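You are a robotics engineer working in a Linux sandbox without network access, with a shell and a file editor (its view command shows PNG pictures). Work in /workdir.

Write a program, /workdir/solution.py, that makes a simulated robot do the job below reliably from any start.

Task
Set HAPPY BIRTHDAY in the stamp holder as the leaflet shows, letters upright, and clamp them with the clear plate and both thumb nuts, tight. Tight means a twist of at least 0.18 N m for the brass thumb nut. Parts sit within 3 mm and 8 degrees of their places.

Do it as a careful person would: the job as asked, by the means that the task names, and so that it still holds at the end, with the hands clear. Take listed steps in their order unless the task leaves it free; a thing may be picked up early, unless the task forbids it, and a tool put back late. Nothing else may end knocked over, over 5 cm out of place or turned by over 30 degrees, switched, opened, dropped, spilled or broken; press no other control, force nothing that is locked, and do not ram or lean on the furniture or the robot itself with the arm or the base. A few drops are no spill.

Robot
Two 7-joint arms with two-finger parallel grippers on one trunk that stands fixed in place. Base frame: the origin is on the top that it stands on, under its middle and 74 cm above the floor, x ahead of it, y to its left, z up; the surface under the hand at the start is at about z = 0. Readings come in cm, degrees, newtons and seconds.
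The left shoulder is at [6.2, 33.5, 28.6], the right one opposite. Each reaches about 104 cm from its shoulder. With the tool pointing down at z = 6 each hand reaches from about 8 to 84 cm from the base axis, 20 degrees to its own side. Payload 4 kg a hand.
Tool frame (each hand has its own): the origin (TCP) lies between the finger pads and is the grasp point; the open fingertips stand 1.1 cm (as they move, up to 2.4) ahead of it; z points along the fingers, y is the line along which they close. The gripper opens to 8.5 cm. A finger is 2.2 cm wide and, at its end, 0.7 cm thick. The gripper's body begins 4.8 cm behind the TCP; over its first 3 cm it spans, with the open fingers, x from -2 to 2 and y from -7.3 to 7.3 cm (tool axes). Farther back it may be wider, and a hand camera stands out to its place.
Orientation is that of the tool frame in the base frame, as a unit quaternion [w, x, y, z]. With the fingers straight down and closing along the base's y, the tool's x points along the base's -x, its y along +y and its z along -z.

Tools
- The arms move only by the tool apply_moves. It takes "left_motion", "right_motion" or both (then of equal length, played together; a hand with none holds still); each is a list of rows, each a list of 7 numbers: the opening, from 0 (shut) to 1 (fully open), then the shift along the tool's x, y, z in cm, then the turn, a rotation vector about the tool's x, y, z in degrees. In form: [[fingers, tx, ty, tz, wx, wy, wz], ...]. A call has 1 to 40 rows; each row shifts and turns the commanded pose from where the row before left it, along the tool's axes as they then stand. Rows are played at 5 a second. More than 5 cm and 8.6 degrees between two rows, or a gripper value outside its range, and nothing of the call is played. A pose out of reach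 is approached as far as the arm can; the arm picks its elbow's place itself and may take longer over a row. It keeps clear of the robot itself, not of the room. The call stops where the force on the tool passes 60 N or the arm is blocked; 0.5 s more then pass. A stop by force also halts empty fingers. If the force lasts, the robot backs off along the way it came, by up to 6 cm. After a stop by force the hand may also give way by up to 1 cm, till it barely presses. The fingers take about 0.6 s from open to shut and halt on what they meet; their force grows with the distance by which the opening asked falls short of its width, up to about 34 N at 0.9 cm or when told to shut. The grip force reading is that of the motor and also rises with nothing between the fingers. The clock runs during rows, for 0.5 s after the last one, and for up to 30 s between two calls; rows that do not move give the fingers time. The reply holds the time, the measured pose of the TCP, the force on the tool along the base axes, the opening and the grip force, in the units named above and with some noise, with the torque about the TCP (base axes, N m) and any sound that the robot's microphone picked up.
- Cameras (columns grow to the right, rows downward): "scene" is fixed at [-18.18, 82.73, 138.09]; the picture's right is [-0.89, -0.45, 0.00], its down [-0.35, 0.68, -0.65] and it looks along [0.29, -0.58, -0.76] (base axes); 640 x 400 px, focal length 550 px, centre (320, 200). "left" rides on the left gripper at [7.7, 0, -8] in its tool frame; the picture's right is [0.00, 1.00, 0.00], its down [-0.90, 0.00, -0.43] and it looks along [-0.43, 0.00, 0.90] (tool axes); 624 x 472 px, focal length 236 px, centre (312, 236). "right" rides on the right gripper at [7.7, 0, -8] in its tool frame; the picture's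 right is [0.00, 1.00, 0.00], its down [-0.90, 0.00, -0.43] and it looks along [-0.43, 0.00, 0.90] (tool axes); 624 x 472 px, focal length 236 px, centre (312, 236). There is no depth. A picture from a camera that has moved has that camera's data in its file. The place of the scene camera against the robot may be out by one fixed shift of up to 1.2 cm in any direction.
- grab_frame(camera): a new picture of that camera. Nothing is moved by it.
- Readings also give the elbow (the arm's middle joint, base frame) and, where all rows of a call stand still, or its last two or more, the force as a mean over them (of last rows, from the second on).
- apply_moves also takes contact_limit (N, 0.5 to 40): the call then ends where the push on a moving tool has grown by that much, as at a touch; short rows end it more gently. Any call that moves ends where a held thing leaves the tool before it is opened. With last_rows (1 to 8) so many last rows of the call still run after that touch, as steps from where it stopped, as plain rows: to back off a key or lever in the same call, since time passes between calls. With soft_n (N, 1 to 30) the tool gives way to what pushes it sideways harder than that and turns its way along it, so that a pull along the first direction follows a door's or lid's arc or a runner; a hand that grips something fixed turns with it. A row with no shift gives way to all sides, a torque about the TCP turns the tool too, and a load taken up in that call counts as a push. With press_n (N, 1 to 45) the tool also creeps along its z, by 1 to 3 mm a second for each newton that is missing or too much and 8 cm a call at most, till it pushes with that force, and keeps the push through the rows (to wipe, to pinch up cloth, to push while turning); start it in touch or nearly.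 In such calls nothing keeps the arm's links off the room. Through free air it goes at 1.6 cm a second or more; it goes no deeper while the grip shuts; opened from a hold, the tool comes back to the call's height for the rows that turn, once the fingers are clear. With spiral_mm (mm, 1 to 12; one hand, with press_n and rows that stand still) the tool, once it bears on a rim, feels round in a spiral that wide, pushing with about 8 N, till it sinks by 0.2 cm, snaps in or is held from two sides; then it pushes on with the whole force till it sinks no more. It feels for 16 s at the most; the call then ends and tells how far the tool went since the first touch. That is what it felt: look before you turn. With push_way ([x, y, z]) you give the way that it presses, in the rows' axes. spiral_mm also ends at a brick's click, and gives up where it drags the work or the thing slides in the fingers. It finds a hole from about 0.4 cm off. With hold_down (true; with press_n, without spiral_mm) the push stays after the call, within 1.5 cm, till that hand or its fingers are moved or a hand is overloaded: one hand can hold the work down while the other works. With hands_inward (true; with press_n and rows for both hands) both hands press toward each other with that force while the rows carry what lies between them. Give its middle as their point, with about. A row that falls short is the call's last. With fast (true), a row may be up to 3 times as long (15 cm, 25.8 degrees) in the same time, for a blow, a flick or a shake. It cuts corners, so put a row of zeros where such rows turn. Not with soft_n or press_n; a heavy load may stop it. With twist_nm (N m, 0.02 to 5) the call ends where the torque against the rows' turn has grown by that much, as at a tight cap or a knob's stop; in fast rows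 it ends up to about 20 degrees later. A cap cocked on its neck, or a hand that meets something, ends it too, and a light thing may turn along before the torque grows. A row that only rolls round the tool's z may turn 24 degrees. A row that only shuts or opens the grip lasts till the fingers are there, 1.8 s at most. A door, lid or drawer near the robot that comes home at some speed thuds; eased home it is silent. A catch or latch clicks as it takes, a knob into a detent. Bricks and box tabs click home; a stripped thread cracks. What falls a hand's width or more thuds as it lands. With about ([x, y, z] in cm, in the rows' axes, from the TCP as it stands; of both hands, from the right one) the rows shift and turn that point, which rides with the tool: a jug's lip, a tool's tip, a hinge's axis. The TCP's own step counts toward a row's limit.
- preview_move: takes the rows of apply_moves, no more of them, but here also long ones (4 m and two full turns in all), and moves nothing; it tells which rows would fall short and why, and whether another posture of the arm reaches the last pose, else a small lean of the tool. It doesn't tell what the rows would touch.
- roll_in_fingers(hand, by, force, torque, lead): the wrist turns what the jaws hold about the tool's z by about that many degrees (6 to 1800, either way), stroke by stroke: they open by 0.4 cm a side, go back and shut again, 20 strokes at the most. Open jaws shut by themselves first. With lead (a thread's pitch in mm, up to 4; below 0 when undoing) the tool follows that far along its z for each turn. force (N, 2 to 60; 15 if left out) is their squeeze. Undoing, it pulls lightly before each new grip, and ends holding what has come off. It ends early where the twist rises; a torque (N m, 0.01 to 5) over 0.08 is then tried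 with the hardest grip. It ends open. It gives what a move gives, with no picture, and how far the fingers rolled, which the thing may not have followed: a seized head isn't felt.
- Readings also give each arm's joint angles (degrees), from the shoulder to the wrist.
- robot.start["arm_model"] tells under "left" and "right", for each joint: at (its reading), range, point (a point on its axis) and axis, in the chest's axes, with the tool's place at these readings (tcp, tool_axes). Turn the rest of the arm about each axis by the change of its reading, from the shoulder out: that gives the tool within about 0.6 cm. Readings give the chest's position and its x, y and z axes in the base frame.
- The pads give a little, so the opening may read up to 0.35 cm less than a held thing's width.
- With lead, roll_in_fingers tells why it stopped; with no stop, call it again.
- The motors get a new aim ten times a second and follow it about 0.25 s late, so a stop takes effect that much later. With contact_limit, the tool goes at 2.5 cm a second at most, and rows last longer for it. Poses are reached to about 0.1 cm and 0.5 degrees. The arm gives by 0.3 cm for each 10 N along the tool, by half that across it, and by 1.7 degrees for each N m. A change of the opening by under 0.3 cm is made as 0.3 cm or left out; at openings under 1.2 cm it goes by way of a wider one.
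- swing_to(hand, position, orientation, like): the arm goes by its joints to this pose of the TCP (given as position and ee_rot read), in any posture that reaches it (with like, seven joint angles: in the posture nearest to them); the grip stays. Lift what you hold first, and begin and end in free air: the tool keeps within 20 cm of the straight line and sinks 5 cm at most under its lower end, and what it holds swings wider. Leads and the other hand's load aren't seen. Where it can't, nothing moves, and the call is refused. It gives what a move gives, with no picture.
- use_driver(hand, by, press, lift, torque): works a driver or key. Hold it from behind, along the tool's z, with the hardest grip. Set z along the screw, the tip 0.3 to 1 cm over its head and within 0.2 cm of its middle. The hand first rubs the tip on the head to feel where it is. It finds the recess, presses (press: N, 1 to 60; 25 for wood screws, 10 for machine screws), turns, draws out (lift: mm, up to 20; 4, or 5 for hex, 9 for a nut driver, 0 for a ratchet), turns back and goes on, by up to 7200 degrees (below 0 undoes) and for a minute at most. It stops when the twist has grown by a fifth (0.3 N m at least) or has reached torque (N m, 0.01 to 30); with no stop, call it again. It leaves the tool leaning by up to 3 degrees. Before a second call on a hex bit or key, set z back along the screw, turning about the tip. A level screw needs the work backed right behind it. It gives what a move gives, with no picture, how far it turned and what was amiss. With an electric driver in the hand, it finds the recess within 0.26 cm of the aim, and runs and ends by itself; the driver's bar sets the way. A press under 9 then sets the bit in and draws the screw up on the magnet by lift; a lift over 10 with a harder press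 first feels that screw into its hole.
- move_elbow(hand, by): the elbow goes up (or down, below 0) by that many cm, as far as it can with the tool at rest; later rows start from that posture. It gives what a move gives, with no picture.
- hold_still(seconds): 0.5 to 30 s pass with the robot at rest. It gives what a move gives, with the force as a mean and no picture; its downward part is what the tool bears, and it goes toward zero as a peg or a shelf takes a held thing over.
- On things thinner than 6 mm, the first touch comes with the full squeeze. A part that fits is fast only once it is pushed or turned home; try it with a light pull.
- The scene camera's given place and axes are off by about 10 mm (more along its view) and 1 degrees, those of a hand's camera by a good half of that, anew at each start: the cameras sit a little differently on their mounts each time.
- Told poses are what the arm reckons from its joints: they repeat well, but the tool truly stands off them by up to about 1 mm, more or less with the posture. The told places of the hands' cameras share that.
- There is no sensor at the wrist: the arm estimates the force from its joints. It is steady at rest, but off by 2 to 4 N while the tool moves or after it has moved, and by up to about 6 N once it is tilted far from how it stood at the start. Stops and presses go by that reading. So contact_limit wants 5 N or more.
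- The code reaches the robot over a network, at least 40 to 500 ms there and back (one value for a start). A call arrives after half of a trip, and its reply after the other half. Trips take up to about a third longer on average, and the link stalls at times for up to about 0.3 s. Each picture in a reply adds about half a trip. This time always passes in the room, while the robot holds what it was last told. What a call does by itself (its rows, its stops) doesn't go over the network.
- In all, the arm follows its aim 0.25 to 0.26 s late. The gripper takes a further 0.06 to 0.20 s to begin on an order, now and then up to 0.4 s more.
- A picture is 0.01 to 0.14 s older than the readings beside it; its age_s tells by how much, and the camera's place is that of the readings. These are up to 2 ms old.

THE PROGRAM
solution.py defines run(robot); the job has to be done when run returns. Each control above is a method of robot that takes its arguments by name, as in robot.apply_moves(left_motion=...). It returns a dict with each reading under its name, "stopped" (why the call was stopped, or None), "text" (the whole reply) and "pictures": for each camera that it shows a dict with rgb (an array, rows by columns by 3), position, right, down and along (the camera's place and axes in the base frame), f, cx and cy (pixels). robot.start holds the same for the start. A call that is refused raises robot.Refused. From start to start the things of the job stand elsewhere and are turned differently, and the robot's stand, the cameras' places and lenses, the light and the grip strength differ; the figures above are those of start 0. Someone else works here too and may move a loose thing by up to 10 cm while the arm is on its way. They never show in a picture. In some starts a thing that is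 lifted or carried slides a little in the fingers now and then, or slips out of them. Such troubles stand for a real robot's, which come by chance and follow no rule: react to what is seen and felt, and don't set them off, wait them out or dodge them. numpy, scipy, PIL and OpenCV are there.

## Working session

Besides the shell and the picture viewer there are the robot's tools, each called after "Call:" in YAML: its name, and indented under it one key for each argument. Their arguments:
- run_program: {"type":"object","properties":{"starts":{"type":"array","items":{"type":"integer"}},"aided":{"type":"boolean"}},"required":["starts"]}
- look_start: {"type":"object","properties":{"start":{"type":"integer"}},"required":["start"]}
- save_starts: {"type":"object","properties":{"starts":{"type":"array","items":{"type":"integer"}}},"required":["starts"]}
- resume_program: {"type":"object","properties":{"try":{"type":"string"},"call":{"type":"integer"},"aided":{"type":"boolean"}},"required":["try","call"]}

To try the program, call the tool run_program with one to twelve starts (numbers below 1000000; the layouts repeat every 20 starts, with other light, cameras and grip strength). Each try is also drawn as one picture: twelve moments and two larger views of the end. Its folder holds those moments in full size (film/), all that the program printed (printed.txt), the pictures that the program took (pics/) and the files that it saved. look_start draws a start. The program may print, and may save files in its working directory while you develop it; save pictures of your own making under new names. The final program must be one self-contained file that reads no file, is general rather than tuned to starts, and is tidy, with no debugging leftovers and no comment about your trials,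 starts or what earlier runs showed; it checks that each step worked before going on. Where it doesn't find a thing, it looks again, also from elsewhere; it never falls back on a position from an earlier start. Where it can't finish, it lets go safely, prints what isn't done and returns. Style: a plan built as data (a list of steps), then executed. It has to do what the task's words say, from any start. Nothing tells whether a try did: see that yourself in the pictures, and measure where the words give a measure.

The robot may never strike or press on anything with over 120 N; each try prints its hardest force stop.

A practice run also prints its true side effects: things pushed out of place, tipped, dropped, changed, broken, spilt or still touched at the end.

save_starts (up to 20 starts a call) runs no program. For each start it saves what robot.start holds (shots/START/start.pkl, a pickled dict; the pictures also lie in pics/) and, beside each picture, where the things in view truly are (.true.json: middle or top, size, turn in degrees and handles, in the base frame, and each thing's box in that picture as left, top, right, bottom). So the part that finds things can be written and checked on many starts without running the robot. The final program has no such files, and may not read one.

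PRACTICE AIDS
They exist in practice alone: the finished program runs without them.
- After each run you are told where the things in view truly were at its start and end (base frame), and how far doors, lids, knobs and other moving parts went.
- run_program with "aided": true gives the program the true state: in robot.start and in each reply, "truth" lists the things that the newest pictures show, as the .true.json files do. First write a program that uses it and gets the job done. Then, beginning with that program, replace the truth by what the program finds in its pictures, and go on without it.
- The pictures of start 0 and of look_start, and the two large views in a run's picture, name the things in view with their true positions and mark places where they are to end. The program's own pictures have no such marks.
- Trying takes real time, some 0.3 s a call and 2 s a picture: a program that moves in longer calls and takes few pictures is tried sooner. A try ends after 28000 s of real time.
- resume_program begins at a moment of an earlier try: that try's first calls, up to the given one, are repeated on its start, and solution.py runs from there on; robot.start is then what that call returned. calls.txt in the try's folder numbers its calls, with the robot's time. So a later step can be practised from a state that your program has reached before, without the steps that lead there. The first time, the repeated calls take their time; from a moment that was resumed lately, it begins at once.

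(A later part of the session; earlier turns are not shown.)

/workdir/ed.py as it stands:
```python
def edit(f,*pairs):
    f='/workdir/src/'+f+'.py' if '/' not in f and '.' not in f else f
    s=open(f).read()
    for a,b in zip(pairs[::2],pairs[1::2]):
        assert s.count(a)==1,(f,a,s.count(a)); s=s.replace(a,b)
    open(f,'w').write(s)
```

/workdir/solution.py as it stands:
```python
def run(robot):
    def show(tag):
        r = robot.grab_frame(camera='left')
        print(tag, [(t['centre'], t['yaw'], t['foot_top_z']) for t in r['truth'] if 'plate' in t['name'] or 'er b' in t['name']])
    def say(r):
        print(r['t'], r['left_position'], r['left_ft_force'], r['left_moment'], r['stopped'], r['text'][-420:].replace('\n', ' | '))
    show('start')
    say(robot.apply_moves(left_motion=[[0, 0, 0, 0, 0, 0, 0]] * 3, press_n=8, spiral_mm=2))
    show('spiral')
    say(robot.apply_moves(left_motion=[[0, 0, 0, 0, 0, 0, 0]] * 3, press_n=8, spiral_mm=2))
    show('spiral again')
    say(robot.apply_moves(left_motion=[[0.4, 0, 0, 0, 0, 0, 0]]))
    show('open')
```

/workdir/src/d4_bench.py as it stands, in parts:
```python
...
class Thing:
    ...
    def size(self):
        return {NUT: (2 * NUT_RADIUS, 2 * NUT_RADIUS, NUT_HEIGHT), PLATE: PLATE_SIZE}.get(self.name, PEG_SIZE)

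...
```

```bash
cd /workdir && cat src/a_geom.py src/d2_parts.py
```

```text
"""Set HAPPY BIRTHDAY in the stamp holder and clamp it with the clear plate and both thumb nuts.

Lengths are in cm and angles in degrees. Places are in the base frame unless said otherwise.
The holder's own frame has x toward the tops of the letters and y toward the start of the lines.
"""
import functools
import itertools
from dataclasses import dataclass, field, replace

import cv2
import numpy as np
from scipy.ndimage import map_coordinates
from scipy.optimize import minimize
from scipy.spatial.transform import Rotation

# ---------------------------------------------------------------- the parts

LINES = (("HAPPY", 1.9), ("BIRTHDAY", -1.9))       # text and its x in the holder
TEXT = {letter for text, _ in LINES for letter in text}
SLOT_PITCH, SLOT_WIDTH, SLOT_DEPTH = 2.0, 1.6, 1.55
HOLDER_SIZE = (7.2, 22.4, 1.7)
HOLDER_TOP = 3.2
STUD_Y, STUD_HEIGHT, STUD_RADIUS = 9.8, 4.4, 0.4
BOARD_HEIGHT = 1.5
PEG_SIZE, RUBBER_SIZE = (1.5, 1.5, 4.0), (1.0, 1.0, 0.44)
PLATE_SIZE = (5.8, 22.4, 0.45)
PLATE_HOLE = 0.5
HANDLE_SIZE = (1.8, 10.0, 2.85)
NUT_RADIUS, NUT_BORE, NUT_HEIGHT, NUT_FLATS = 1.39, 0.39, 1.7, 2.7
NUT_SLIP = 0.78                                    # how far a nut slides over a stud before the thread takes
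THREAD_LEAD = 0.125
NUT_TURNS = (STUD_HEIGHT - NUT_SLIP - (PEG_SIZE[2] - SLOT_DEPTH + PLATE_SIZE[2])) / THREAD_LEAD
NUT_GAP = NUT_FLATS + 1.5                          # the fingers' opening that clears a nut's corners
SNUG, TIGHT = 0.08, 0.25                           # N m, the latter with a margin over the 0.18 asked for
NUT, PLATE, FALLEN = "nut", "plate", "fallen peg"
LEAFLET_FOOT, LEAFLET_LEAN = 24.0, 26.0            # the leaflet leans back from behind the board

# Wooden fittings of the board as (centre, size) in the holder's frame, z = 0 at the holder's top.
FITTINGS = (
    [((x, s * 23.9, -0.9), (3.0, 17.0, 1.6)) for x in (0.5, 7.5) for s in (1, -1)]
    + [((s * 4.2, 0.0, -1.25), (1.0, 5.0, 0.9)) for s in (1, -1)]
    + [((0.0, s * 11.8, -1.25), (5.0, 1.0, 0.9)) for s in (1, -1)]
    + [((11.5, s * 6.9, -1.3), (5.0, 1.2, 0.8)) for s in (1, -1)])
BOARD = ((6.0, 0.0, -2.45), (32.0, 80.0, 1.5))
BOARD_RIM = ([((6.0 + s * 15.7, 0.0, -2.45), (0.8, 80.0, 1.5)) for s in (1, -1)]
             + [((6.0, s * 39.7, -2.45), (32.0, 0.8, 1.5)) for s in (1, -1)])
RACK_SLOTS = np.array([(x, s * y) for x in (0.5, 7.5) for y in (17.0, 21.6, 26.2, 30.8) for s in (1, -1)])
RACK_FLOOR, PLATE_REST = 0.2, 1.25                 # a rack's slots and the resting plate's top, over the board
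WORK_WIDTH, ELBOW_WIDTH = 60.5, 51.0               # how far hands and elbows may go from the holder: a wall is near

# ---------------------------------------------------------------- the robot

HANDS = ("left", "right")
SIDE, OTHER = {"left": 1, "right": -1}, {"left": "right", "right": "left"}
FULL_GAP = 8.5
UPPER_ARM, FOREARM, WRIST_TO_TCP = 42.1, 31.4, 30.95
CAMERA_PLACE = np.array([7.7, 0.0, -8.0])
CAMERA_AXES = np.array([[0, 1, 0], [-0.9029, 0, -0.4299], [-0.4299, 0, 0.9029]]).T
UP = np.array([0.0, 0.0, 1.0])


class Trouble(Exception):
    """A step did not work out; the hand is safe and the step may be tried again."""


# ---------------------------------------------------------------- geometry

def unit(v):
    return v / np.maximum(np.linalg.norm(v, axis=-1, keepdims=True), 1e-9)


def square_to(v, line):
    """The part of v that is square to a line."""
    return v - unit(line) * (v @ unit(line))


def wrap(angle):
    return (angle + 180.0) % 360.0 - 180.0


def azimuth(v):
    return float(np.degrees(np.arctan2(v[1], v[0])))


def angle_between(a, b):
    return float(np.degrees(np.arccos(np.clip(unit(a) @ unit(b), -1, 1))))


def turn(axis, angle):
    return Rotation.from_euler(axis, angle, degrees=True).as_matrix()


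def spin(vector):
    return cv2.Rodrigues(np.radians(np.asarray(vector, float)))[0]


@dataclass(frozen=True, eq=False)
class Frame:
    """A rigid pose: origin p and axes R."""
    p: np.ndarray
    R: np.ndarray = field(default_factory=lambda: np.eye(3))

    def __matmul__(self, other):
        return Frame(self.out(other.p), self.R @ other.R)

    def out(self, points):
        return np.asarray(points, float) @ self.R.T + self.p

    def into(self, points):
        return (np.asarray(points, float) - self.p) @ self.R

    def inverse(self):
        return Frame(-self.R.T @ self.p, self.R.T)

    def shifted(self, shift):
        return Frame(self.p + shift, self.R)

    def nudged(self, x):
        """The frame moved by x[:3] and turned by x[3:6], both in its own axes."""
        return Frame(self.out(x[:3]), self.R @ spin(x[3:6]))

    @property
    def yaw(self):
        return azimuth(self.R[:, 0])

    @property
    def tilt(self):
        return angle_between(self.R[:, 2], UP)


def level(p, yaw=0.0):
    return Frame(np.array(p, float), turn("z", yaw))


CAMERA_MOUNT = Frame(CAMERA_PLACE, Rotation.from_matrix(CAMERA_AXES).as_matrix())
FINGERS_DOWN = np.diag([1.0, -1.0, -1.0])
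CORNERS = np.array(list(itertools.product((-1, 1), repeat=3)), float)


@dataclass(frozen=True, eq=False)
class Box:
    frame: Frame
    half: np.ndarray

    @staticmethod
    def at(frame, centre, size):
        return Box(Frame(frame.out(centre), frame.R), np.array(size, float) / 2)

    def corners(self, grow=0.0):
        return self.frame.out(CORNERS * (self.half + grow))

    def top(self):
        return self.corners()[:, 2].max()

    def distance(self, points):
        """Distance from the box to each point, negative inside."""
        d = np.abs(self.frame.into(points)) - self.half
        return np.linalg.norm(np.maximum(d, 0), axis=-1) + np.minimum(d.max(-1), 0)

    def hides(self, eye, points, grow=0.0):
        """Whether the box stands between the eye and each point."""
        start = self.frame.into(eye)
        step = self.frame.into(points) - start
        step = np.where(np.abs(step) < 1e-9, 1e-9, step)
        a, b = (-self.half - grow - start) / step, (self.half + grow - start) / step
        enter, leave = np.minimum(a, b).max(-1), np.maximum(a, b).min(-1)
        return (enter < leave) & (enter < 0.99) & (leave > 0)

    def skin(self, spacing):
        """Points all over the surface."""
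        axes = [np.linspace(-h, h, int(np.ceil(2 * h / spacing)) + 1) for h in self.half]
        grid = np.stack(np.meshgrid(*axes), -1).reshape(-1, 3)
        return self.frame.out(grid[(np.abs(grid) >= self.half - 1e-6).any(1)])


@dataclass(frozen=True, eq=False)
class Aim:
    """A tool pose. yaw is where the camera stands out to, counted on through whole turns;
    lean tips the hand toward the camera's side; roll tips the line along which the fingers close."""
    p: np.ndarray
    yaw: float
    lean: float = 0.0
    roll: float = 0.0

    @staticmethod
    def of(frame, near_yaw):
        yaw, roll, lean = Rotation.from_matrix(frame.R @ FINGERS_DOWN).as_euler("ZXY", degrees=True)
        return Aim(frame.p, near_yaw + wrap(yaw - near_yaw), lean, roll)

    @property
    def frame(self):
        R = Rotation.from_euler("ZXY", [self.yaw, self.roll, self.lean], degrees=True).as_matrix()
        return Frame(np.array(self.p, float), R @ FINGERS_DOWN)

    def toward(self, other, share):
        return Aim(*(a + (b - a) * share for a, b in zip(
            (np.asarray(self.p, float), self.yaw, self.lean, self.roll),
            (np.asarray(other.p, float), other.yaw, other.lean, other.roll))))

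    def differs(self, other, shift, angle):
        turned = np.abs([self.yaw - other.yaw, self.lean - other.lean, self.roll - other.roll]).max()
        return np.linalg.norm(self.p - other.p) > shift or turned > angle

    def shifted(self, shift):
        return replace(self, p=np.asarray(self.p, float) + shift)

    def raised(self, height):
        return self.shifted(height * UP)

    def at_height(self, z):
        return self.raised(z - self.p[2])


def fingertip(gap):
    """How far the fingertips stand ahead of the TCP: they swing forward as they shut."""
    return 1.1 + np.sqrt(5.75 ** 2 - (3.7 - (8.54 - gap) / 2) ** 2) - 4.4


def finger_boxes(gap):
    """The pads, the links behind them and the palm, in the tool frame."""
    tip, inner = fingertip(gap), gap / 2
    knuckle, heel = (inner + 0.75, tip - 4.45), (inner + 2.55, tip - 5.1)
    bars = [((inner + 0.38, tip), (inner + 0.38, tip - 3.8), 2.2, 0.76),
            ((inner + 0.55, tip - 1.0), (inner + 0.9, tip - 4.6), 2.2, 0.8),
            ((inner + 0.3, tip - 4.4), (inner + 2.8, tip - 5.3), 2.7, 1.2),
            ((knuckle[0], knuckle[1] + 0.5), (1.32, -7.75), 3.9, 1.1),
            (heel, (5.4 + gap / 10, -6.4 - gap / 3.7), 2.0, 1.3),
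            ((0.0, -7.0), (4.0, -7.0), 4.0, 3.8),
            ((2.0, -7.2), (5.2 + gap / 10, -7.4 - gap / 5), 3.6, 2.6)]
    boxes = []
    for (start, end, width, thickness), s in itertools.product(bars, (1, -1)):
        a, b = (np.array([0, s * y, z]) for y, z in (start, end))
        R = np.column_stack([[1, 0, 0], np.cross(unit(b - a), [1, 0, 0]), unit(b - a)])
        boxes.append(Box(Frame((a + b) / 2, R), np.array([width, thickness, np.linalg.norm(b - a)]) / 2))
    return boxes


@functools.lru_cache(maxsize=None)
def hand_points(gap):
    """Points on the whole hand in the tool frame, and the room that each wants around it."""
    origin = Frame(np.zeros(3))
    bulk = [Box.at(origin, (0, 0, -11.0), (7.6, 8.4, 6.4)),       # palm
            Box.at(origin, (0, 0, -24.0), (9.0, 9.0, 20.0)),      # wrist
            Box.at(origin, (7.3, 0, -10.0), (7.0, 5.0, 6.4)),     # camera
            Box.at(origin, (5.5, 0, -17.5), (7.0, 9.4, 6.0))]     # hood on the wrist
    fingers = finger_boxes(gap)
    groups = ([(box.skin(0.4), 0.0) for box in fingers[:4]] + [(box.skin(0.8), 0.2) for box in fingers[4:]]
              + [(box.skin(1.4), 0.5) for box in bulk])
    return (np.concatenate([points for points, _ in groups]),
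            np.concatenate([np.full(len(points), room) for points, room in groups]))



# ---------------------------------------------------------------- the nuts and the plate

NUT_SHARE = 0.72                                   # how much of a nut's outline has to lie on edges


def fit_nut(view, frame, freedom, reaches=(3, 2, 1.5), bore=True):
    """Fit a nut's top, letting it shift by about so much along each of the frame's axes."""
    outlines = [circle(np.zeros(3), NUT_RADIUS, 36)] + bore * [circle(np.zeros(3), NUT_BORE, 14, hollow=True)]
    parts = [(view, view.rgb, outline.only(view.sees(frame.out(outline.points))), False) for outline in outlines]
    x, shares = fit_edges(parts, lambda x, _: (frame.nudged(np.r_[x, 0, 0, 0]), view.eye), freedom, reaches, 5.0)
    return frame.nudged(np.r_[x, 0, 0, 0]), shares.mean()


def spot_nuts(view, bench):
    """The names and frames of all nuts that lie flat."""
    scale, half = 6, (21.0, 21.0)
    plane = level([*view.eye.p[:2], bench.board + NUT_HEIGHT])
    glare = view.rgb[..., :2].min(2) > 245
    yellow, seen = view.patch(np.maximum(ratio(view, 1, 2), 0.8 * glare).astype(np.float32), plane, half, scale)
    red, _ = view.patch(np.log(view.rgb[..., 0] + 10), plane, half, scale)
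    radius = np.hypot(*np.mgrid[-14:15, -14:15]) / scale
    bore, ring, around = (((radius >= a) & (radius < b)).astype(np.float32)
                          for a, b in ((0, 0.25), (0.6, 1.1), (2.0, 2.35)))

    def mean(image, zone):
        return cv2.filter2D(image, -1, zone / zone.sum())

    score = np.minimum(mean(yellow, ring) - mean(yellow, around), mean(red, ring) - mean(red, bore))
    score *= cv2.erode(seen.astype(np.float32), (radius < 1.1).astype(np.uint8))
    found = []
    for row, column in peaks(score, 0.25, 13):
        p = plane.out([half[0] - (row + 0.5) / scale, half[1] - (column + 0.5) / scale, 0])
        frame = level(view.hit(view.project(p), bench.floor(p, slots=False) + NUT_HEIGHT))
        if unit(view.eye.p - frame.p)[2] > 0.62:
            frame, share = fit_nut(view, frame, (0.3, 0.3, 0.001))
            if share > NUT_SHARE:
                found.append((NUT, frame))
    return found


def plate_boxes(plate):
    """The clear plate and its handle; the plate's frame lies in the middle of its top."""
    return [Box.at(plate, (0, 0, -PLATE_SIZE[2] / 2), PLATE_SIZE), Box.at(plate, (0, 0, HANDLE_SIZE[2] / 2), HANDLE_SIZE)]


def fit_plate(view, plate, freedom, reaches, others=()):
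    """Fit the plate's edges and holes, letting it shift and turn by about so much in its own axes.
    Gives its frame and how well the edges and the clearer hole fit."""
    holes = [circle(np.array([0, s * STUD_Y, 0.0]), PLATE_HOLE, 24, hollow=True) for s in (1, -1)]
    parts = []
    for outline in (rectangle(np.zeros(3), PLATE_SIZE, 0.4), *holes):
        seen = view.sees(plate.out(outline.points), [plate_boxes(plate)[1], *others], 0.25)
        parts.append((view, view.rgb[..., 2], outline.only(seen & (seen.sum() > 15)), True))
    x, shares = fit_edges(parts, lambda x, _: (plate.nudged(x), view.eye), freedom, reaches, 1.5)
    return plate.nudged(x), min(shares[0], shares[1:].max())


def shows_handle(view, plate):
    """Whether the plate's brown handle shows where it should; one that is out of sight is taken on trust."""
    def redness(xs, z):
        points = plate.out([(x, y, z) for x in xs for y in np.linspace(-4, 4, 17)])
        return lookup(ratio(view, 0, 1), view.project(points[view.sees(points)]))

    handle, beside = redness((-0.4, 0, 0.4), HANDLE_SIZE[2]), redness((-2.4, 2.4), 0)
    return min(len(handle), len(beside)) < 5 or np.median(handle) > np.percentile(beside, 20) + 0.07


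def spot_plate(view, heights, others):
    """Find the plate, whose top lies at about one of the heights, by its brown handle. Gives its frame or None."""
    scale, reach, half = 4, 6.5, (16.0, 16.0)
    plane = level([*view.eye.p[:2], heights[0] + HANDLE_SIZE[2] / 2])
    flat, seen = view.patch(ratio(view, 0, 1), plane, half, scale)
    flat = np.clip(flat - np.median(flat[seen]), 0, 0.6) * seen
    ticks = reach - np.arange(int(2 * reach * scale) + 1) / scale
    grid = np.stack(np.meshgrid(ticks, ticks, indexing="ij"), -1)
    best = (0.0, None, None)
    for yaw in np.arange(-90, 90, 3.0):
        beyond = (np.abs(grid @ turn("z", yaw)[:2, :2]) - (1.1, 5.3)).max(-1)
        inside, around = beyond < 0, (beyond > 0.5) & (beyond < 1.3)
        score = cv2.filter2D(flat, -1, (inside / inside.sum() - around / around.sum()).astype(np.float32),
                             borderType=cv2.BORDER_CONSTANT)
        _, top, _, cell = cv2.minMaxLoc(score)
        if top > best[0]:
            best = (top, cell, yaw)
    if best[0] < 0.15:
        return None
    _, (column, row), yaw = best
    handle = view.project(plane.out([half[0] - (row + 0.5) / scale, half[1] - (column + 0.5) / scale, 0]))
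    flat, askew = (0.5, 0.5, 0.1, 0.2, 0.001, 3), (0.5, 0.5, 0.5, 3, 5, 3)
    for freedom, z, along in itertools.product((flat, askew), heights, (0, 0.6, -0.6, 1.2, -1.2)):
        guess = level([*view.hit(handle, z + HANDLE_SIZE[2] / 2)[:2], z], yaw) @ level([0, along, 0])
        plate, share = fit_plate(view, guess, freedom, (7, 4, 3, 2, 1.5), others)
        if share > (0.75 if freedom is flat else 0.85):
            return plate
    return None
```

```bash
cd /workdir && cat src/d4_bench.py; cat dev_proxy.py dev.sh build.sh
```

```text
# ---------------------------------------------------------------- what stands where

def meet(rays, z):
    """The point nearest to some rays, drawn weakly toward the height z, and how far it misses them."""
    across = [np.eye(3) - np.outer(way, way) for _, way in rays]
    p = np.linalg.solve(sum(across) + np.diag([0, 0, 0.002]),
                        sum(a @ eye for a, (eye, _) in zip(across, rays)) + 0.002 * z * UP)
    return p, max(np.linalg.norm(a @ (p - eye)) for a, (eye, _) in zip(across, rays))


def ray_at(ray, z):
    eye, way = ray
    return eye + way * (z - eye[2]) / way[2]


@dataclass(eq=False)
class Thing:
    """A loose thing. Its frame lies in the middle of its top; a peg's x points to the letter's top."""
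    name: str
    frame: Frame
    rays: list = field(default_factory=list)
    fineness: float = 0.0

    @property
    def size(self):
        return {NUT: (2 * NUT_RADIUS, 2 * NUT_RADIUS, NUT_HEIGHT), PLATE: PLATE_SIZE}.get(self.name, PEG_SIZE)

    @property
    def boxes(self):
        if self.name == PLATE:
            return plate_boxes(self.frame)
        return [Box.at(self.frame, (0, 0, -self.size[2] / 2), self.size)]


def confirm(view, thing):
    """The name and frame of a known peg or nut that shows at its place, even in shade or glare; or None."""
    if not (view.faces(thing.frame.p) and view.sees(thing.frame.p[None])[0]):
        return None
    if thing.name == NUT:
        frame, share = fit_nut(view, thing.frame, (0.3, 0.3, 0.001))
        return (NUT, frame) if share > NUT_SHARE else None
    letter, frame, misfit = read_label(view, thing.frame)
    return (letter, frame) if letter == thing.name and misfit < KNOWN_MISFIT else None


class Bench:
    """The board with its fittings, the things that lie loose and those that have been put in place."""

    def __init__(self, holder):
        self.holder = holder
        self.loose, self.placed = [], {}

    @property
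    def board(self):
        return self.holder.p[2] - HOLDER_SIZE[2]

    @property
    def things(self):
        return self.loose + list(self.placed.values())

    def named(self, name):
        return [thing for thing in self.loose if thing.name == name]

    def forget(self, things):
        self.loose = [thing for thing in self.loose if thing not in things]
        self.placed = {place: thing for place, thing in self.placed.items() if thing not in things}

    def fixed(self, parts):
        return [Box.at(self.holder, centre, size) for centre, size in parts]

    def slabs(self):
        return self.fixed([BOARD, ((0, 0, -HOLDER_SIZE[2] / 2), HOLDER_SIZE)])

    def standing(self, without=None):
        """All that rises from the board."""
        studs = [((0, s * STUD_Y, STUD_HEIGHT / 2), (2 * STUD_RADIUS, 2 * STUD_RADIUS, STUD_HEIGHT)) for s in (1, -1)]
        things = [box for thing in self.things if thing is not without for box in thing.boxes]
        return self.slabs()[1:] + self.fixed(studs + FITTINGS) + things

    def coloured(self):
        """All that is known to be of wood or brass."""
        return self.fixed(FITTINGS + BOARD_RIM) + [thing.boxes[-1] for thing in self.things if thing.name != FALLEN]

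    def obstacles(self, without=None):
        """All that a hand could meet. The leaflet is taken to stand no nearer than a thing that leans on it."""
        foot = LEAFLET_FOOT
        if without is not None:
            corners = self.holder.into(without.boxes[0].corners())
            foot = max(foot, np.max(corners[:, 0] - (corners[:, 2] + HOLDER_TOP) * np.tan(np.radians(LEAFLET_LEAN))))
        leaflet = self.holder @ Frame(np.array([foot, 0, -HOLDER_TOP]), turn("y", LEAFLET_LEAN))
        bounds = [((0, s * (WORK_WIDTH + 20), 0), (200, 40, 200)) for s in (1, -1)]
        return [Box.at(leaflet, (10, 0, 14), (20, 200, 33)), self.slabs()[0], *self.standing(without),
                *self.fixed([((0, 0, -HOLDER_TOP - 10), (200, 200, 20)), *bounds])]

    def within_reach(self, p):
        x, y, z = self.holder.into(p)
        return -20 < x < LEAFLET_FOOT + 2 + (z + HOLDER_TOP) / 2 and abs(y) < WORK_WIDTH

    def on_holder(self, thing):
        return (np.abs(self.holder.into(thing.boxes[0].frame.p)[:2]) < np.array(HOLDER_SIZE[:2]) / 2 + 0.5).all()

    def floor(self, p, slots=True):
        """The height at which a thing rests at that place."""
        q = self.holder.into(p)[:2]
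        if slots and np.abs(RACK_SLOTS - q).max(1).min() < 0.7:
            return self.board + RACK_FLOOR
        if (np.abs(q) < np.array(HOLDER_SIZE[:2]) / 2).all():
            return self.holder.p[2] - SLOT_DEPTH * (slots and any(np.abs(q - (s.x, s.y)).max() < 0.5 for s in SLOTS))
        return self.board - BOARD_HEIGHT * (np.abs(q - BOARD[0][:2]) > np.array(BOARD[1][:2]) / 2).any()

    def free_spots(self, without):
        """Places on the board with room around them, the roomiest first, well apart."""
        grid = self.holder.out([(x, y, -HOLDER_SIZE[2]) for x in range(-7, 20) for y in range(-36, 37, 2)])
        room = np.min([box.distance(grid + 0.8 * UP) for box in self.standing(without)], 0)
        spots = []
        for k in np.argsort(-room):
            if room[k] > 2.4 and all(np.linalg.norm(grid[k] - p) > 5 for p, _ in spots):
                spots.append((grid[k], room[k]))
        return spots

    def notice(self, view, carried=()):
        """Bring the standing pegs and the nuts up to date with a picture. Gives those that it shows.
        carried holds the boxes of what is in the hand."""
        found = spot_labels(view, self) + spot_nuts(view, self)
        missed = [thing for thing in self.loose if thing.name not in (PLATE, FALLEN)
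                  and all(np.linalg.norm(thing.frame.p - frame.p) > 1.0 for _, frame in found)]
        found += filter(None, (confirm(view, thing) for thing in missed))
        found = [(name, frame) for name, frame in found
                 if self.within_reach(frame.p) and not any(box.hides(view.eye.p, frame.p, 0.4) for box in carried)]
        shown = [thing for thing in (self.merge(view, name, frame) for name, frame in found) if thing]
        for thing in self.loose:
            top = thing.frame.out(CORNERS[::2] * (0.6 * thing.size[0], 0.6 * thing.size[1], 0))
            if (thing not in shown and thing.name not in (PLATE, FALLEN) and view.fineness(thing.frame.p) > 10
                    and unit(view.eye.p - thing.frame.p)[2] > 0.72
                    and view.sees(top, [*self.standing(thing), *carried], 0.2).all()):
                self.forget([thing])
        return shown

    def merge(self, view, name, frame):
        """Add a sighting to the thing that it shows, which may be a new one or may have been moved."""
        seen = Thing(name, frame, [(view.eye.p, unit(frame.p - view.eye.p))], view.fineness(frame.p))
        ray, height = seen.rays[0], seen.size[2]

        def miss(thing):
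            return np.linalg.norm(ray_at(ray, thing.frame.p[2]) - thing.frame.p)

        if any(miss(thing) < 1.0 or (name == thing.name == NUT and miss(thing) < 6) for thing in self.placed.values()):
            return None
        thing = min((t for t in self.loose if t.size == seen.size and t.name != FALLEN
                     and miss(t) < (2.5 if t.name == name else 1.0)), key=miss, default=seen)
        if name == "I" and frame.R[:, 0] @ thing.frame.R[:, 0] < 0:
            frame = frame @ level((0, 0, 0), 180)
        rays = thing.rays + [ray]
        p, gap = meet(rays, frame.p[2])
        if gap > 0.3 or abs(p[2] - self.floor(p) - height) > 0.7 or not thing.rays:
            rays, p, thing.fineness = [ray], frame.p, 0.0
        top = self.floor(p, slots=name != NUT) + height
        if seen.fineness > 0.85 * thing.fineness or abs(top - thing.frame.p[2]) > 0.5:
            thing.name, thing.fineness, thing.frame = name, seen.fineness, Frame(ray_at(ray, top), frame.R)
        thing.rays = rays[-4:]
        if thing is seen:
            self.loose.append(thing)
        return thing

    def notice_plate(self, view):
        others = [box for thing in self.things for box in thing.boxes]
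        frame = spot_plate(view, (self.board + PLATE_REST, self.board + PLATE_SIZE[2]), others)
        if frame is not None:
            self.loose.append(Thing(PLATE, frame))

    def notice_fallen(self, views):
        """Look for fallen pegs in pictures that were taken one after the other."""
        for place in spot_fallen(views, self):
            nearest = sorted((view for view in views if view.sees(place[None])[0]),
                             key=lambda view: np.linalg.norm(view.eye.p - place))
            frame = fit_fallen(nearest[:4], self, place)
            if frame is not None:
                self.forget([peg for peg in self.named(FALLEN)
                             if np.linalg.norm(middle_of(peg.frame) - middle_of(frame)) < 1.5])
                self.loose.append(Thing(FALLEN, frame))


def refit_held(view, way):
    """How a thing sits in the fingers, which fix all but its shift between the pads and its swing."""
    frame, name = view.tool @ way.held, way.thing.name
    if name == NUT:
        fitted, share = fit_nut(view, frame, (0.12, 0.12, 0.15), (6, 3, 2, 1.5))
        return view.tool.inverse() @ fitted if share > 0.6 else way.held
    if name == PLATE:
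        fitted, share = fit_plate(view, frame, (0.05, 0.3, 0.03, 0.3, 0.01, 0.3), (5, 3, 2, 1.5))
        return view.tool.inverse() @ fitted if share > 0.6 else way.held
    readings = [read_label(view, frame.shifted(slide * frame.R[:, 2])) for slide in np.arange(-1.0, 2.6, 0.35)]
    letter, label, misfit = min(readings, key=lambda reading: reading[2])
    if letter != name or misfit > HELD_MISFIT:
        return way.held
    top, _ = meet([(view.eye.p, unit(label.p - view.eye.p)), (frame.p, frame.R[:, 2])], frame.p[2])
    return way.held @ Frame(frame.into(top) * UP)


# ================= development wrapper
import time, pickle, io, sys, base64, traceback, re, copyreg
STATE = None
STOP_AT = None
def _rebuild(name):
    return object.__new__(globals()[name])
class _P(pickle.Pickler):
    def persistent_id(self, o):
        if isinstance(o, Proxy): return 'robot'
        if isinstance(o, type) and globals().get(o.__name__) is o and o.__module__ == Frame.__module__: return 'class ' + o.__name__
        if o is CAMERA_MOUNT: return 'mount'
    def reducer_override(self, o):
        if not isinstance(o, type) and type(o).__module__ == Frame.__module__ and hasattr(o, '__dict__') and not callable(o):
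            return (copyreg._reconstructor, (type(o), object, None), dict(vars(o))) if not isinstance(o, Slot) else (Slot, (o.letter, o.x, o.y))
        return NotImplemented
def dumps(o):
    b = io.BytesIO(); _P(b).dump(o); return b.getvalue()
def loads(b, robot=None):
    class U(pickle.Unpickler):
        def persistent_load(self, k):
            return robot if k == 'robot' else CAMERA_MOUNT if k == 'mount' else globals()[k.split()[1]]
    return U(io.BytesIO(b)).load()
class Proxy:
    def __init__(s, robot):
        s.r, s.start, s.Refused, s.n, s.log, s.meta, s.job = robot, robot.start, robot.Refused, 0, open('log.txt', 'w'), [], None
        s.states = {}
    def say(s, *a):
        print(*a, file=s.log); s.log.flush()
    def __getattr__(s, name):
        f = getattr(s.r, name)
        def call(**k):
            fr, chain = sys._getframe(1), []
            while fr and fr.f_code.co_name not in ('attempt', 'run'):
                chain.append(fr.f_code.co_name); fr = fr.f_back
            who = '<'.join(c for c in chain if c not in ('move', 'go', '<genexpr>', '<listcomp>'))
            hand = k.get('hand') or k.get('camera') or ('left' if 'left_motion' in k else 'right')
            opts = ' '.join('%s=%s' % (a, len(b) if a.endswith('motion') else np.round(b, 2).tolist() if isinstance(b, (list, float)) else b) for a, b in k.items() if a not in ('hand', 'camera'))
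            s.n += 1
            try: r = f(**k)
            except s.Refused as e:
                s.say(s.n, name, who, opts, 'REFUSED', e); raise
            if name == 'grab_frame':
                j = s.job
                s.meta.append(dict(n=s.n, hand=hand, who=who, gap=j.arms.gap(hand), truth=r.get('truth'), state=dumps((j.arms.mount[hand], j.load, j.bench, j.holder))))
                s.say(s.n, 'PIC', hand, who, len(s.meta))
            elif name == 'preview_move':
                if 'fall short' in r['text']: s.say(s.n, 'preview', hand, who, r['text'][:300])
            else:
                w, x, y, z = r[hand + '_ee_rot']; a = Aim.of(Frame(np.array(r[hand + '_position']), Rotation.from_quat([x, y, z, w]).as_matrix()), 0)
                extra = ' | '.join(l for l in r['text'].split('\n') if not re.match(r'(t|left.*|right.*|chest .*|truth.*|head pan.*|stops so far):', l) and l.strip())
                s.say(s.n, 't%.1f' % r['t'], name.replace('apply_moves', 'mv'), who, opts.replace('_motion', ''), '->', np.round(a.p, 2).tolist(), 'y%.1f l%.1f r%.1f' % (a.yaw, a.lean, a.roll), 'g%.2f' % r[hand + '_finger_gap'],
                      'F', np.round(r[hand + '_ft_force'], 1).tolist(), 'M%.2f' % r[hand + '_moment'][2], extra[:400], 'J', *np.round(r[hand + '_joint angles']).astype(int).tolist())
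                if r.get('truth') is not None: s.truth = r['truth']
            return r
        return call
_attempt, _Job = attempt, Job
def run(robot):
    p = Proxy(robot); t0 = time.process_time(); first = 0
    if STATE:
        first, p.n, job = loads(base64.b64decode(STATE), p)
        job.__dict__.setdefault('turns', {STUD_Y: 0.0, -STUD_Y: 0.0})
        if 'left_position' in robot.start: job.arms.reply = robot.start
    else:
        job = Job(p)
    p.job = job
    try:
        for number, step in enumerate(PLAN):
            if number < first: continue
            if STOP_AT and step.title.startswith(STOP_AT): print('dev stop'); return
            for k in range(step.tries):
                job.arms.reply = {a: b for a, b in job.arms.reply.items() if a != 'pictures'}
                p.states[p.n] = dumps((number, p.n, job)); p.say('==', step.title, 'try', k, 'after call', p.n, 'cpu %.0f' % (time.process_time() - t0))
                if attempt(p, '[%d] ' % p.n + step.title, step.action, job, *step.arguments): break
                p.say('-- trouble')
                any(attempt(p, 'getting clear', job.recover) for _ in range(3))
            else:
                print('Not done:', step.title); return
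        print('done, t=%.0f cpu=%.0f' % (job.arms.reply['t'], time.process_time() - t0))
    except Exception:
        print(traceback.format_exc()[-1500:])
    finally:
        p.log.close(); pickle.dump(dict(meta=p.meta, states=p.states), open('meta.pkl', 'wb'))
#!/bin/bash
# ./dev.sh [stop title prefix] [run dir] [call]   build with the logging wrapper
cd /workdir; cat src/*.py dev_proxy.py > solution.py
[ -n "$1" ] && echo "STOP_AT = '$1'" >> solution.py
[ -n "$2" ] && python3 - >> solution.py <<PY
import pickle,base64
print("STATE = %r" % base64.b64encode(pickle.load(open("runs/$2/meta.pkl","rb"))["states"][$3]).decode())
PY
python3 -c "import solution"
#!/bin/bash
cd /workdir; cat src/*.py $@ > solution.py; python3 -c "import solution"
```

```bash
cd /workdir && cat > /tmp/e.py <<'E'
import sys; sys.path.insert(0,'/workdir')
from ed import edit
edit('d2_parts', "flat, askew = (0.5, 0.5, 0.1, 0.2, 0.001, 3), (0.5, 0.5, 0.5, 3, 5, 3)", "resting, askew = (0.5, 0.5, 0.001, 0.001, 0.001, 3), (0.5, 0.5, 0.5, 3, 5, 3)",
 "itertools.product((flat, askew)", "itertools.product((resting, askew)", "if freedom is flat else", "if freedom is resting else",
 """    return [Box.at(plate, (0, 0, -PLATE_SIZE[2] / 2), PLATE_SIZE), Box.at(plate, (0, 0, HANDLE_SIZE[2] / 2), HANDLE_SIZE)]""",
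 """    return [Box.at(plate, (0, 0, side * size[2] / 2), size) for side, size in ((-1, PLATE_SIZE), (1, HANDLE_SIZE))]""")
E
python3 /tmp/e.py; cat t_sp.py; time python3 t_sp.py | tail -30
```

```text
from rl import *
from multiprocessing import Pool
def f(d):
    d=os.path.basename(d); out=[]
    for s in shots(d,'survey'):
        T=[x for x in s.truth if 'plate' in x['name']]
        if PLATE in s.bench.placed or s.n>80: continue
        b=s.bench; others=[box for t in b.things if t.name!=PLATE for box in t.boxes]
        fr=spot_plate(s.view,(b.board+PLATE_REST,b.board+PLATE_SIZE[2]),others)
        out.append('-' if fr is None else '%.2f'%np.linalg.norm(fr.p-[*T[0]['centre'][:2],2.75]) if T else 'FALSE')
    return d,' '.join(out)
with Pool(8) as P:
    for r in P.map(f,sorted(glob.glob('runs/015*')+glob.glob('runs/016*'))): print(*r)
015_start0 0.07 - - - - 0.13 - - - -
015_start1 0.06 - - - - 0.08 - - - -
015_start11 0.07 - - - - 0.07 - - - -
015_start13 0.05 - - - - 0.09 - - - -
015_start18 0.05 - - - - 0.11 - - - -
015_start4 0.07 - - - - 0.12 - - - -
015_start5 0.05 - - - - 0.15 - - - -
015_start6 0.03 - - - - 0.11 - - - -
016_start2002 0.09 - - - - 0.08 - - - -
016_start2007 0.13 - - - - 0.05 - - - -
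016_start2008 0.08 - - - - 0.13 - - - -
016_start2010 0.04 - - - - 0.05 - - - -
016_start2012 0.02 - - - - 0.07 - - - -
016_start2013 0.10 - - - - 0.06 - - - -
016_start2014 0.12 - - - - 0.09 - - - -
016_start2015 0.08 - - - - 0.06 - - - -
016_start2016 0.06 - - - - 0.07 - - - -
016_start2019 0.13 - - - - 0.08 - - - -
real	0m26.762s
user	0m51.387s
sys	0m0.534s
```

```bash
cd /workdir && cat src/b_view.py src/c_holder.py
```

```text
# ---------------------------------------------------------------- pictures

class View:
    """One picture of a hand camera, with the tool pose at which it was taken."""

    def __init__(self, hand, picture, gap, mount=CAMERA_MOUNT):
        self.hand, self.gap, self.mount = hand, gap, mount
        self.rgb = cv2.GaussianBlur(picture["rgb"].astype(np.float32), (0, 0), 0.5)
        self.grey = picture["rgb"].mean(2).astype(np.float32)
        self.focal = picture["f"]
        self.centre = np.array([picture["cx"], picture["cy"]]) - 0.5
        axes = np.column_stack([picture["right"], picture["down"], picture["along"]])
        told = Frame(np.array(picture["position"], float), Rotation.from_matrix(axes).as_matrix())
        self.tool = told @ CAMERA_MOUNT.inverse()

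    @property
    def eye(self):
        return self.tool @ self.mount

    def project(self, points, eye=None):
        q = (eye or self.eye).into(points)
        return q[..., :2] / np.maximum(q[..., 2:], 0.3) * self.focal + self.centre

    def rays(self, pixels):
        flat = (np.asarray(pixels, float) - self.centre) / self.focal
        return unit(np.concatenate([flat, np.ones(flat.shape[:-1] + (1,))], -1) @ self.eye.R.T)

    def hit(self, pixels, z):
        rays, eye = self.rays(pixels), self.eye.p
        return eye + rays * (z - eye[2]) / np.minimum(rays[..., 2:], -1e-3)

    def fineness(self, point):
        """Pixels to a cm of a level face at the point."""
        eye, ray = self.eye, unit(point - self.eye.p)
        return self.focal / max(eye.into(point)[2], 1.0) * np.sqrt(max(-ray[2], 0) / max(ray @ eye.R[:, 2], 0.1))

    def faces(self, point):
        """Whether a level face at the point is seen steeply and finely enough to be measured."""
        return unit(self.eye.p - point)[2] > 0.62 and self.fineness(point) > 8

    def cover(self, boxes, grow=0.0):
        """The pixels that the boxes cover."""
        mask, eye = np.zeros(self.rgb.shape[:2], np.uint8), self.eye
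        for box in boxes:
            corners = box.corners(grow)
            if eye.into(corners)[:, 2].max() > 1.0:
                hull = cv2.convexHull(np.round(self.project(corners, eye) * 8).astype(np.int32))
                cv2.fillConvexPoly(mask, hull, 1, shift=3)
        return mask > 0

    def open_field(self):
        """The pixels that show the room and not the robot's own fingers."""
        if getattr(self, "_field", (None,))[0] is not self.mount:
            grow = 0.5 if self.mount is CAMERA_MOUNT else 0.06
            free = ~self.cover([Box(self.tool @ b.frame, b.half) for b in finger_boxes(self.gap)], grow)
            free[:2], free[-2:], free[:, :2], free[:, -2:] = False, False, False, False
            self._field = (self.mount, free)
        return self._field[1]

    def sees(self, points, boxes=(), grow=0.0):
        eye = self.eye
        seen = lookup(self.open_field(), self.project(points, eye)) & (eye.into(points)[..., 2] > 2.0)
        for box in boxes:
            seen &= ~box.hides(eye.p, points, grow)
        return seen

    def patch(self, image, frame, half, scale):
        """The image laid flat onto a frame's x-y plane, x up and y to the left, and what of it is seen."""
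        xs, ys = ((np.arange(int(round(2 * h * scale)))[::-1] + 0.5) / scale - h for h in half)
        grid = frame.out(np.stack([*np.meshgrid(xs, ys, indexing="ij"), np.zeros((len(xs), len(ys)))], -1))
        pixels = self.project(grid).astype(np.float32)
        flat = cv2.remap(image, pixels, None, cv2.INTER_LINEAR, borderMode=cv2.BORDER_REPLICATE)
        return flat, lookup(self.open_field(), pixels)


def lookup(image, pixels):
    """The values at the nearest pixels; the border stands in for what lies outside."""
    columns = np.clip(np.rint(pixels[..., 0]), 0, image.shape[1] - 1).astype(int)
    rows = np.clip(np.rint(pixels[..., 1]), 0, image.shape[0] - 1).astype(int)
    return image[rows, columns]


def ratio(view, a, b):
    """How much stronger one colour channel is than another, whatever the brightness."""
    return np.log((view.rgb[..., a] + 10) / (view.rgb[..., b] + 10))


def peaks(score, least, size):
    return zip(*np.nonzero((score > least) & (score == cv2.dilate(score, np.ones((size, size))))))


def sample(image, pixels):
    return map_coordinates(image, [pixels[..., 1], pixels[..., 0]], order=1, mode="nearest")


@dataclass
class Outline:
    """Points on a thing's edges, with the edges' directions and the ways toward their inner side."""
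    points: np.ndarray
    along: np.ndarray
    inward: np.ndarray

    def __add__(self, other):
        return Outline(*(np.concatenate([a, b]) for a, b in zip(vars(self).values(), vars(other).values())))

    def only(self, keep):
        return Outline(self.points[keep], self.along[keep], self.inward[keep])

    def placed(self, frame):
        return Outline(frame.out(self.points), self.along @ frame.R.T, self.inward @ frame.R.T)


def rectangle(centre, size, spacing, hollow=False):
    rows = []
    for axis, sign in itertools.product((0, 1), (1, -1)):
        normal, along, reach = np.eye(3)[axis] * sign, np.eye(3)[1 - axis], size[1 - axis] / 2 - 0.25
        for t in np.linspace(-reach, reach, max(2, int(2 * reach / spacing) + 1)):
            rows.append((centre + normal * size[axis] / 2 + along * t, along, normal if hollow else -normal))
    return Outline(*(np.array(column) for column in zip(*rows)))


def circle(centre, radius, count, hollow=False):
    a = np.arange(count) * 2 * np.pi / count
    out = np.column_stack([np.cos(a), np.sin(a), 0 * a])
    return Outline(centre + radius * out, np.cross(UP, out), out if hollow else -out)


def find_edges(view, image, outline, reach, signed=True, eye=None):
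    """Search across each outline point for the steepest step, which if signed rises inward.
    Gives the pixels found, the search directions and the steps' heights."""
    start = view.project(outline.points, eye)
    along = unit(view.project(outline.points + 0.01 * outline.along, eye) - start)
    across = np.column_stack([-along[:, 1], along[:, 0]])
    inward = view.project(outline.points + 0.01 * outline.inward, eye) - start
    across *= np.where((across * inward).sum(1) < 0, -1, 1)[:, None]
    offsets = np.arange(-reach - 1.0, reach + 1.01, 0.5)
    line = start[:, None] + across[:, None] * offsets[:, None]
    strip = line[None] + np.array([-1, 0, 1])[:, None, None, None] * along[:, None]
    planes = [image] if image.ndim == 2 else [image[..., k] for k in range(image.shape[2])]
    profile = np.stack([sample(plane, strip).mean(0) for plane in planes])
    steps = profile[..., 2:] - profile[..., :-2]
    steps = steps[0] if signed else np.linalg.norm(steps, axis=0)
    best, index = steps[:, 1:-1].argmax(1) + 1, np.arange(len(start))
    before, peak, after = (steps[index, best + k] for k in (-1, 0, 1))
    shift = np.clip(0.5 * (before - after) / np.minimum(before - 2 * peak + after, -1e-6), -1, 1)
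    peak = np.where((peak >= before) & (peak >= after), peak, 0.0)
    return start + across * (offsets[best + 1] + 0.5 * shift)[:, None], across, peak


def solve(residuals, x, spread, softness, rounds=4):
    """Robust least squares; spread tells how far each unknown is expected to lie from zero."""
    x, spread = np.array(x, float), np.asarray(spread, float)
    for _ in range(rounds):
        r = residuals(x)
        J = np.column_stack([(residuals(x + step) - r) / 1e-4 for step in np.eye(len(x)) * 1e-4])
        weight = 1 / (1 + (r / softness) ** 2) / 0.5 ** 2
        x -= np.linalg.solve(J.T @ (J * weight[:, None]) + np.diag(spread ** -2),
                             J.T @ (weight * r) + x / spread ** 2)
    return x


def fit_edges(parts, place, spread, reaches, floor=3.0):
    """Fit outlines to pictures. parts holds (view, image, outline, signed); place(x, k) gives the
    thing's frame and the camera's frame for part k. Edges may seem a little fatter or thinner
    than they are, which is fitted as well. Gives x and, for each part, the share of points on an edge."""
    x, shares = np.zeros(len(spread) + 1), np.zeros(len(parts))
    used = [(k, *part) for k, part in enumerate(parts) if len(part[2].points)]
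    for reach in reaches if used else ():
        found = []
        for k, view, image, outline, signed in used:
            frame, eye = place(x[:-1], k)
            pixels, across, height = find_edges(view, image, outline.placed(frame), reach, signed, eye)
            keep = height > floor
            found.append((k, view, outline.points[keep], pixels[keep], across[keep]))

        def residuals(y):
            gaps = []
            for k, view, points, pixels, across in found:
                frame, eye = place(y[:-1], k)
                gaps.append(((view.project(frame.out(points), eye) - pixels) * across).sum(1) - y[-1])
            return gaps

        x = solve(lambda y: np.concatenate(residuals(y)), x, [*spread, 0.3], max(0.5, reach / 4), rounds=3)
        for (k, _, _, outline, _), gaps in zip(used, residuals(x)):
            shares[k] = np.sum(np.abs(gaps) < 0.8) / len(outline.points)
    return x[:-1], shares


# ---------------------------------------------------------------- the holder and the cameras' mounts

@dataclass(frozen=True)
class Slot:
    letter: str
    x: float
    y: float


SLOTS = [Slot(letter, x, ((len(text) - 1) / 2 - k) * SLOT_PITCH)
         for text, x in LINES for k, letter in enumerate(text)]


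def holder_outline():
    outline = rectangle(np.zeros(3), HOLDER_SIZE, 0.5)
    for slot in SLOTS:
        outline += rectangle(np.array([slot.x, slot.y, 0.0]), (SLOT_WIDTH, SLOT_WIDTH), 0.5, hollow=True)
    return outline


def spot_holder(view, around, half, yaws):
    """Match the pattern of the empty slots in a picture. Gives the holder's frame and the match."""
    scale, reach = 6, 13.0

    def contrast(image):
        return cv2.GaussianBlur(image, (0, 0), 0.2 * scale) - cv2.GaussianBlur(image, (0, 0), 1.2 * scale)

    flat, seen = view.patch(np.log(view.rgb[..., 2] + 20), level(around), np.add(half, reach), scale)
    flat = contrast(flat) * cv2.erode(seen.astype(np.float32), np.ones((7, 7)))
    ticks = reach - (np.arange(int(2 * reach * scale)) + 0.5) / scale
    grid = np.stack(np.meshgrid(ticks, ticks, indexing="ij"), -1)
    best = (-1.0, None)
    for yaw in yaws:
        q = grid @ turn("z", yaw)[:2, :2]
        pattern = (np.abs(q) < np.array(HOLDER_SIZE[:2]) / 2).all(-1).astype(np.float32) * 0.7
        for slot in SLOTS:
            pattern[(np.abs(q - (slot.x, slot.y)) < SLOT_WIDTH / 2).all(-1)] = -0.3
        _, score, _, (column, row) = cv2.minMaxLoc(cv2.matchTemplate(flat, contrast(pattern), cv2.TM_CCORR_NORMED))
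        if score > best[0]:
            best = (score, level(np.add(around, (half[0] - row / scale, half[1] - column / scale, 0)), yaw))
    return best[1], best[0]


def calibrate(views, holder):
    """Find how a camera truly sits on its hand, and the holder, from pictures taken all round it."""
    marks = np.array([(x, y, 0.0) for x in (-2, 2) for y in (-6, 0, 6)])
    sightings = []
    for view in views:
        frame, score = spot_holder(view, holder.p, (3, 3), holder.yaw + np.arange(-4, 4.1, 1.0))
        if score > 0.3:
            sightings.append((view, view.project(frame.out(marks))))
    if len(sightings) < 4:
        raise Trouble("the holder is not seen from enough sides")
    nominal = level((*holder.p[:2], HOLDER_TOP), holder.yaw)

    def unpack(x):
        return CAMERA_MOUNT.nudged(x[:6]), nominal.nudged(np.r_[x[6:9], 0, 0, x[9]])

    def residuals(x):
        mount, frame = unpack(x)
        return np.concatenate([(v.project(frame.out(marks), v.tool @ mount) - pixels).ravel() / 3
                               for v, pixels in sightings])

    spread = np.array([0.6, 0.6, 1.0] + [1.0] * 3 + [3, 3, 0.3, 5])
    rough = solve(residuals, np.zeros(10), spread, 1.0, rounds=8)
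    mount, frame = unpack(rough)
    outline, parts = holder_outline(), []
    for view, _ in sightings:
        view.mount = mount
        parts.append((view, view.rgb[..., 2], outline.only(view.sees(frame.out(outline.points))), True))

    def place(x, k):
        mount, frame = unpack(rough + x[:10])
        return frame, parts[k][0].tool.nudged(x[10 + 6 * k:16 + 6 * k]) @ mount

    x, shares = fit_edges(parts, place, [*spread, *([0.015] * 3 + [0.03] * 3) * len(parts)], (4, 3, 2, 1.5, 1.5))
    if shares.mean() < 0.5:
        raise Trouble("the holder's edges do not fit the pictures")
    return unpack(rough + x[:10])


def refit_holder(view, holder, others):
    """The holder as one near picture shows it, which takes up the arm's small errors there; or None."""
    outline = holder_outline()
    points = holder.out(outline.points)
    keep = view.sees(points, others, 0.08) & (np.linalg.norm(points - view.eye.p, axis=1) < 26)

    def place(x, _):
        return holder.nudged(np.r_[x[:3], 0, 0, x[3]]), view.eye

    x, shares = fit_edges([(view, view.rgb[..., 2], outline.only(keep), True)], place,
                          (0.2, 0.2, 0.02, 0.5), (3, 2, 1.5))
    return place(x, 0)[0] if keep.sum() > 25 and shares[0] > 0.5 else None
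```

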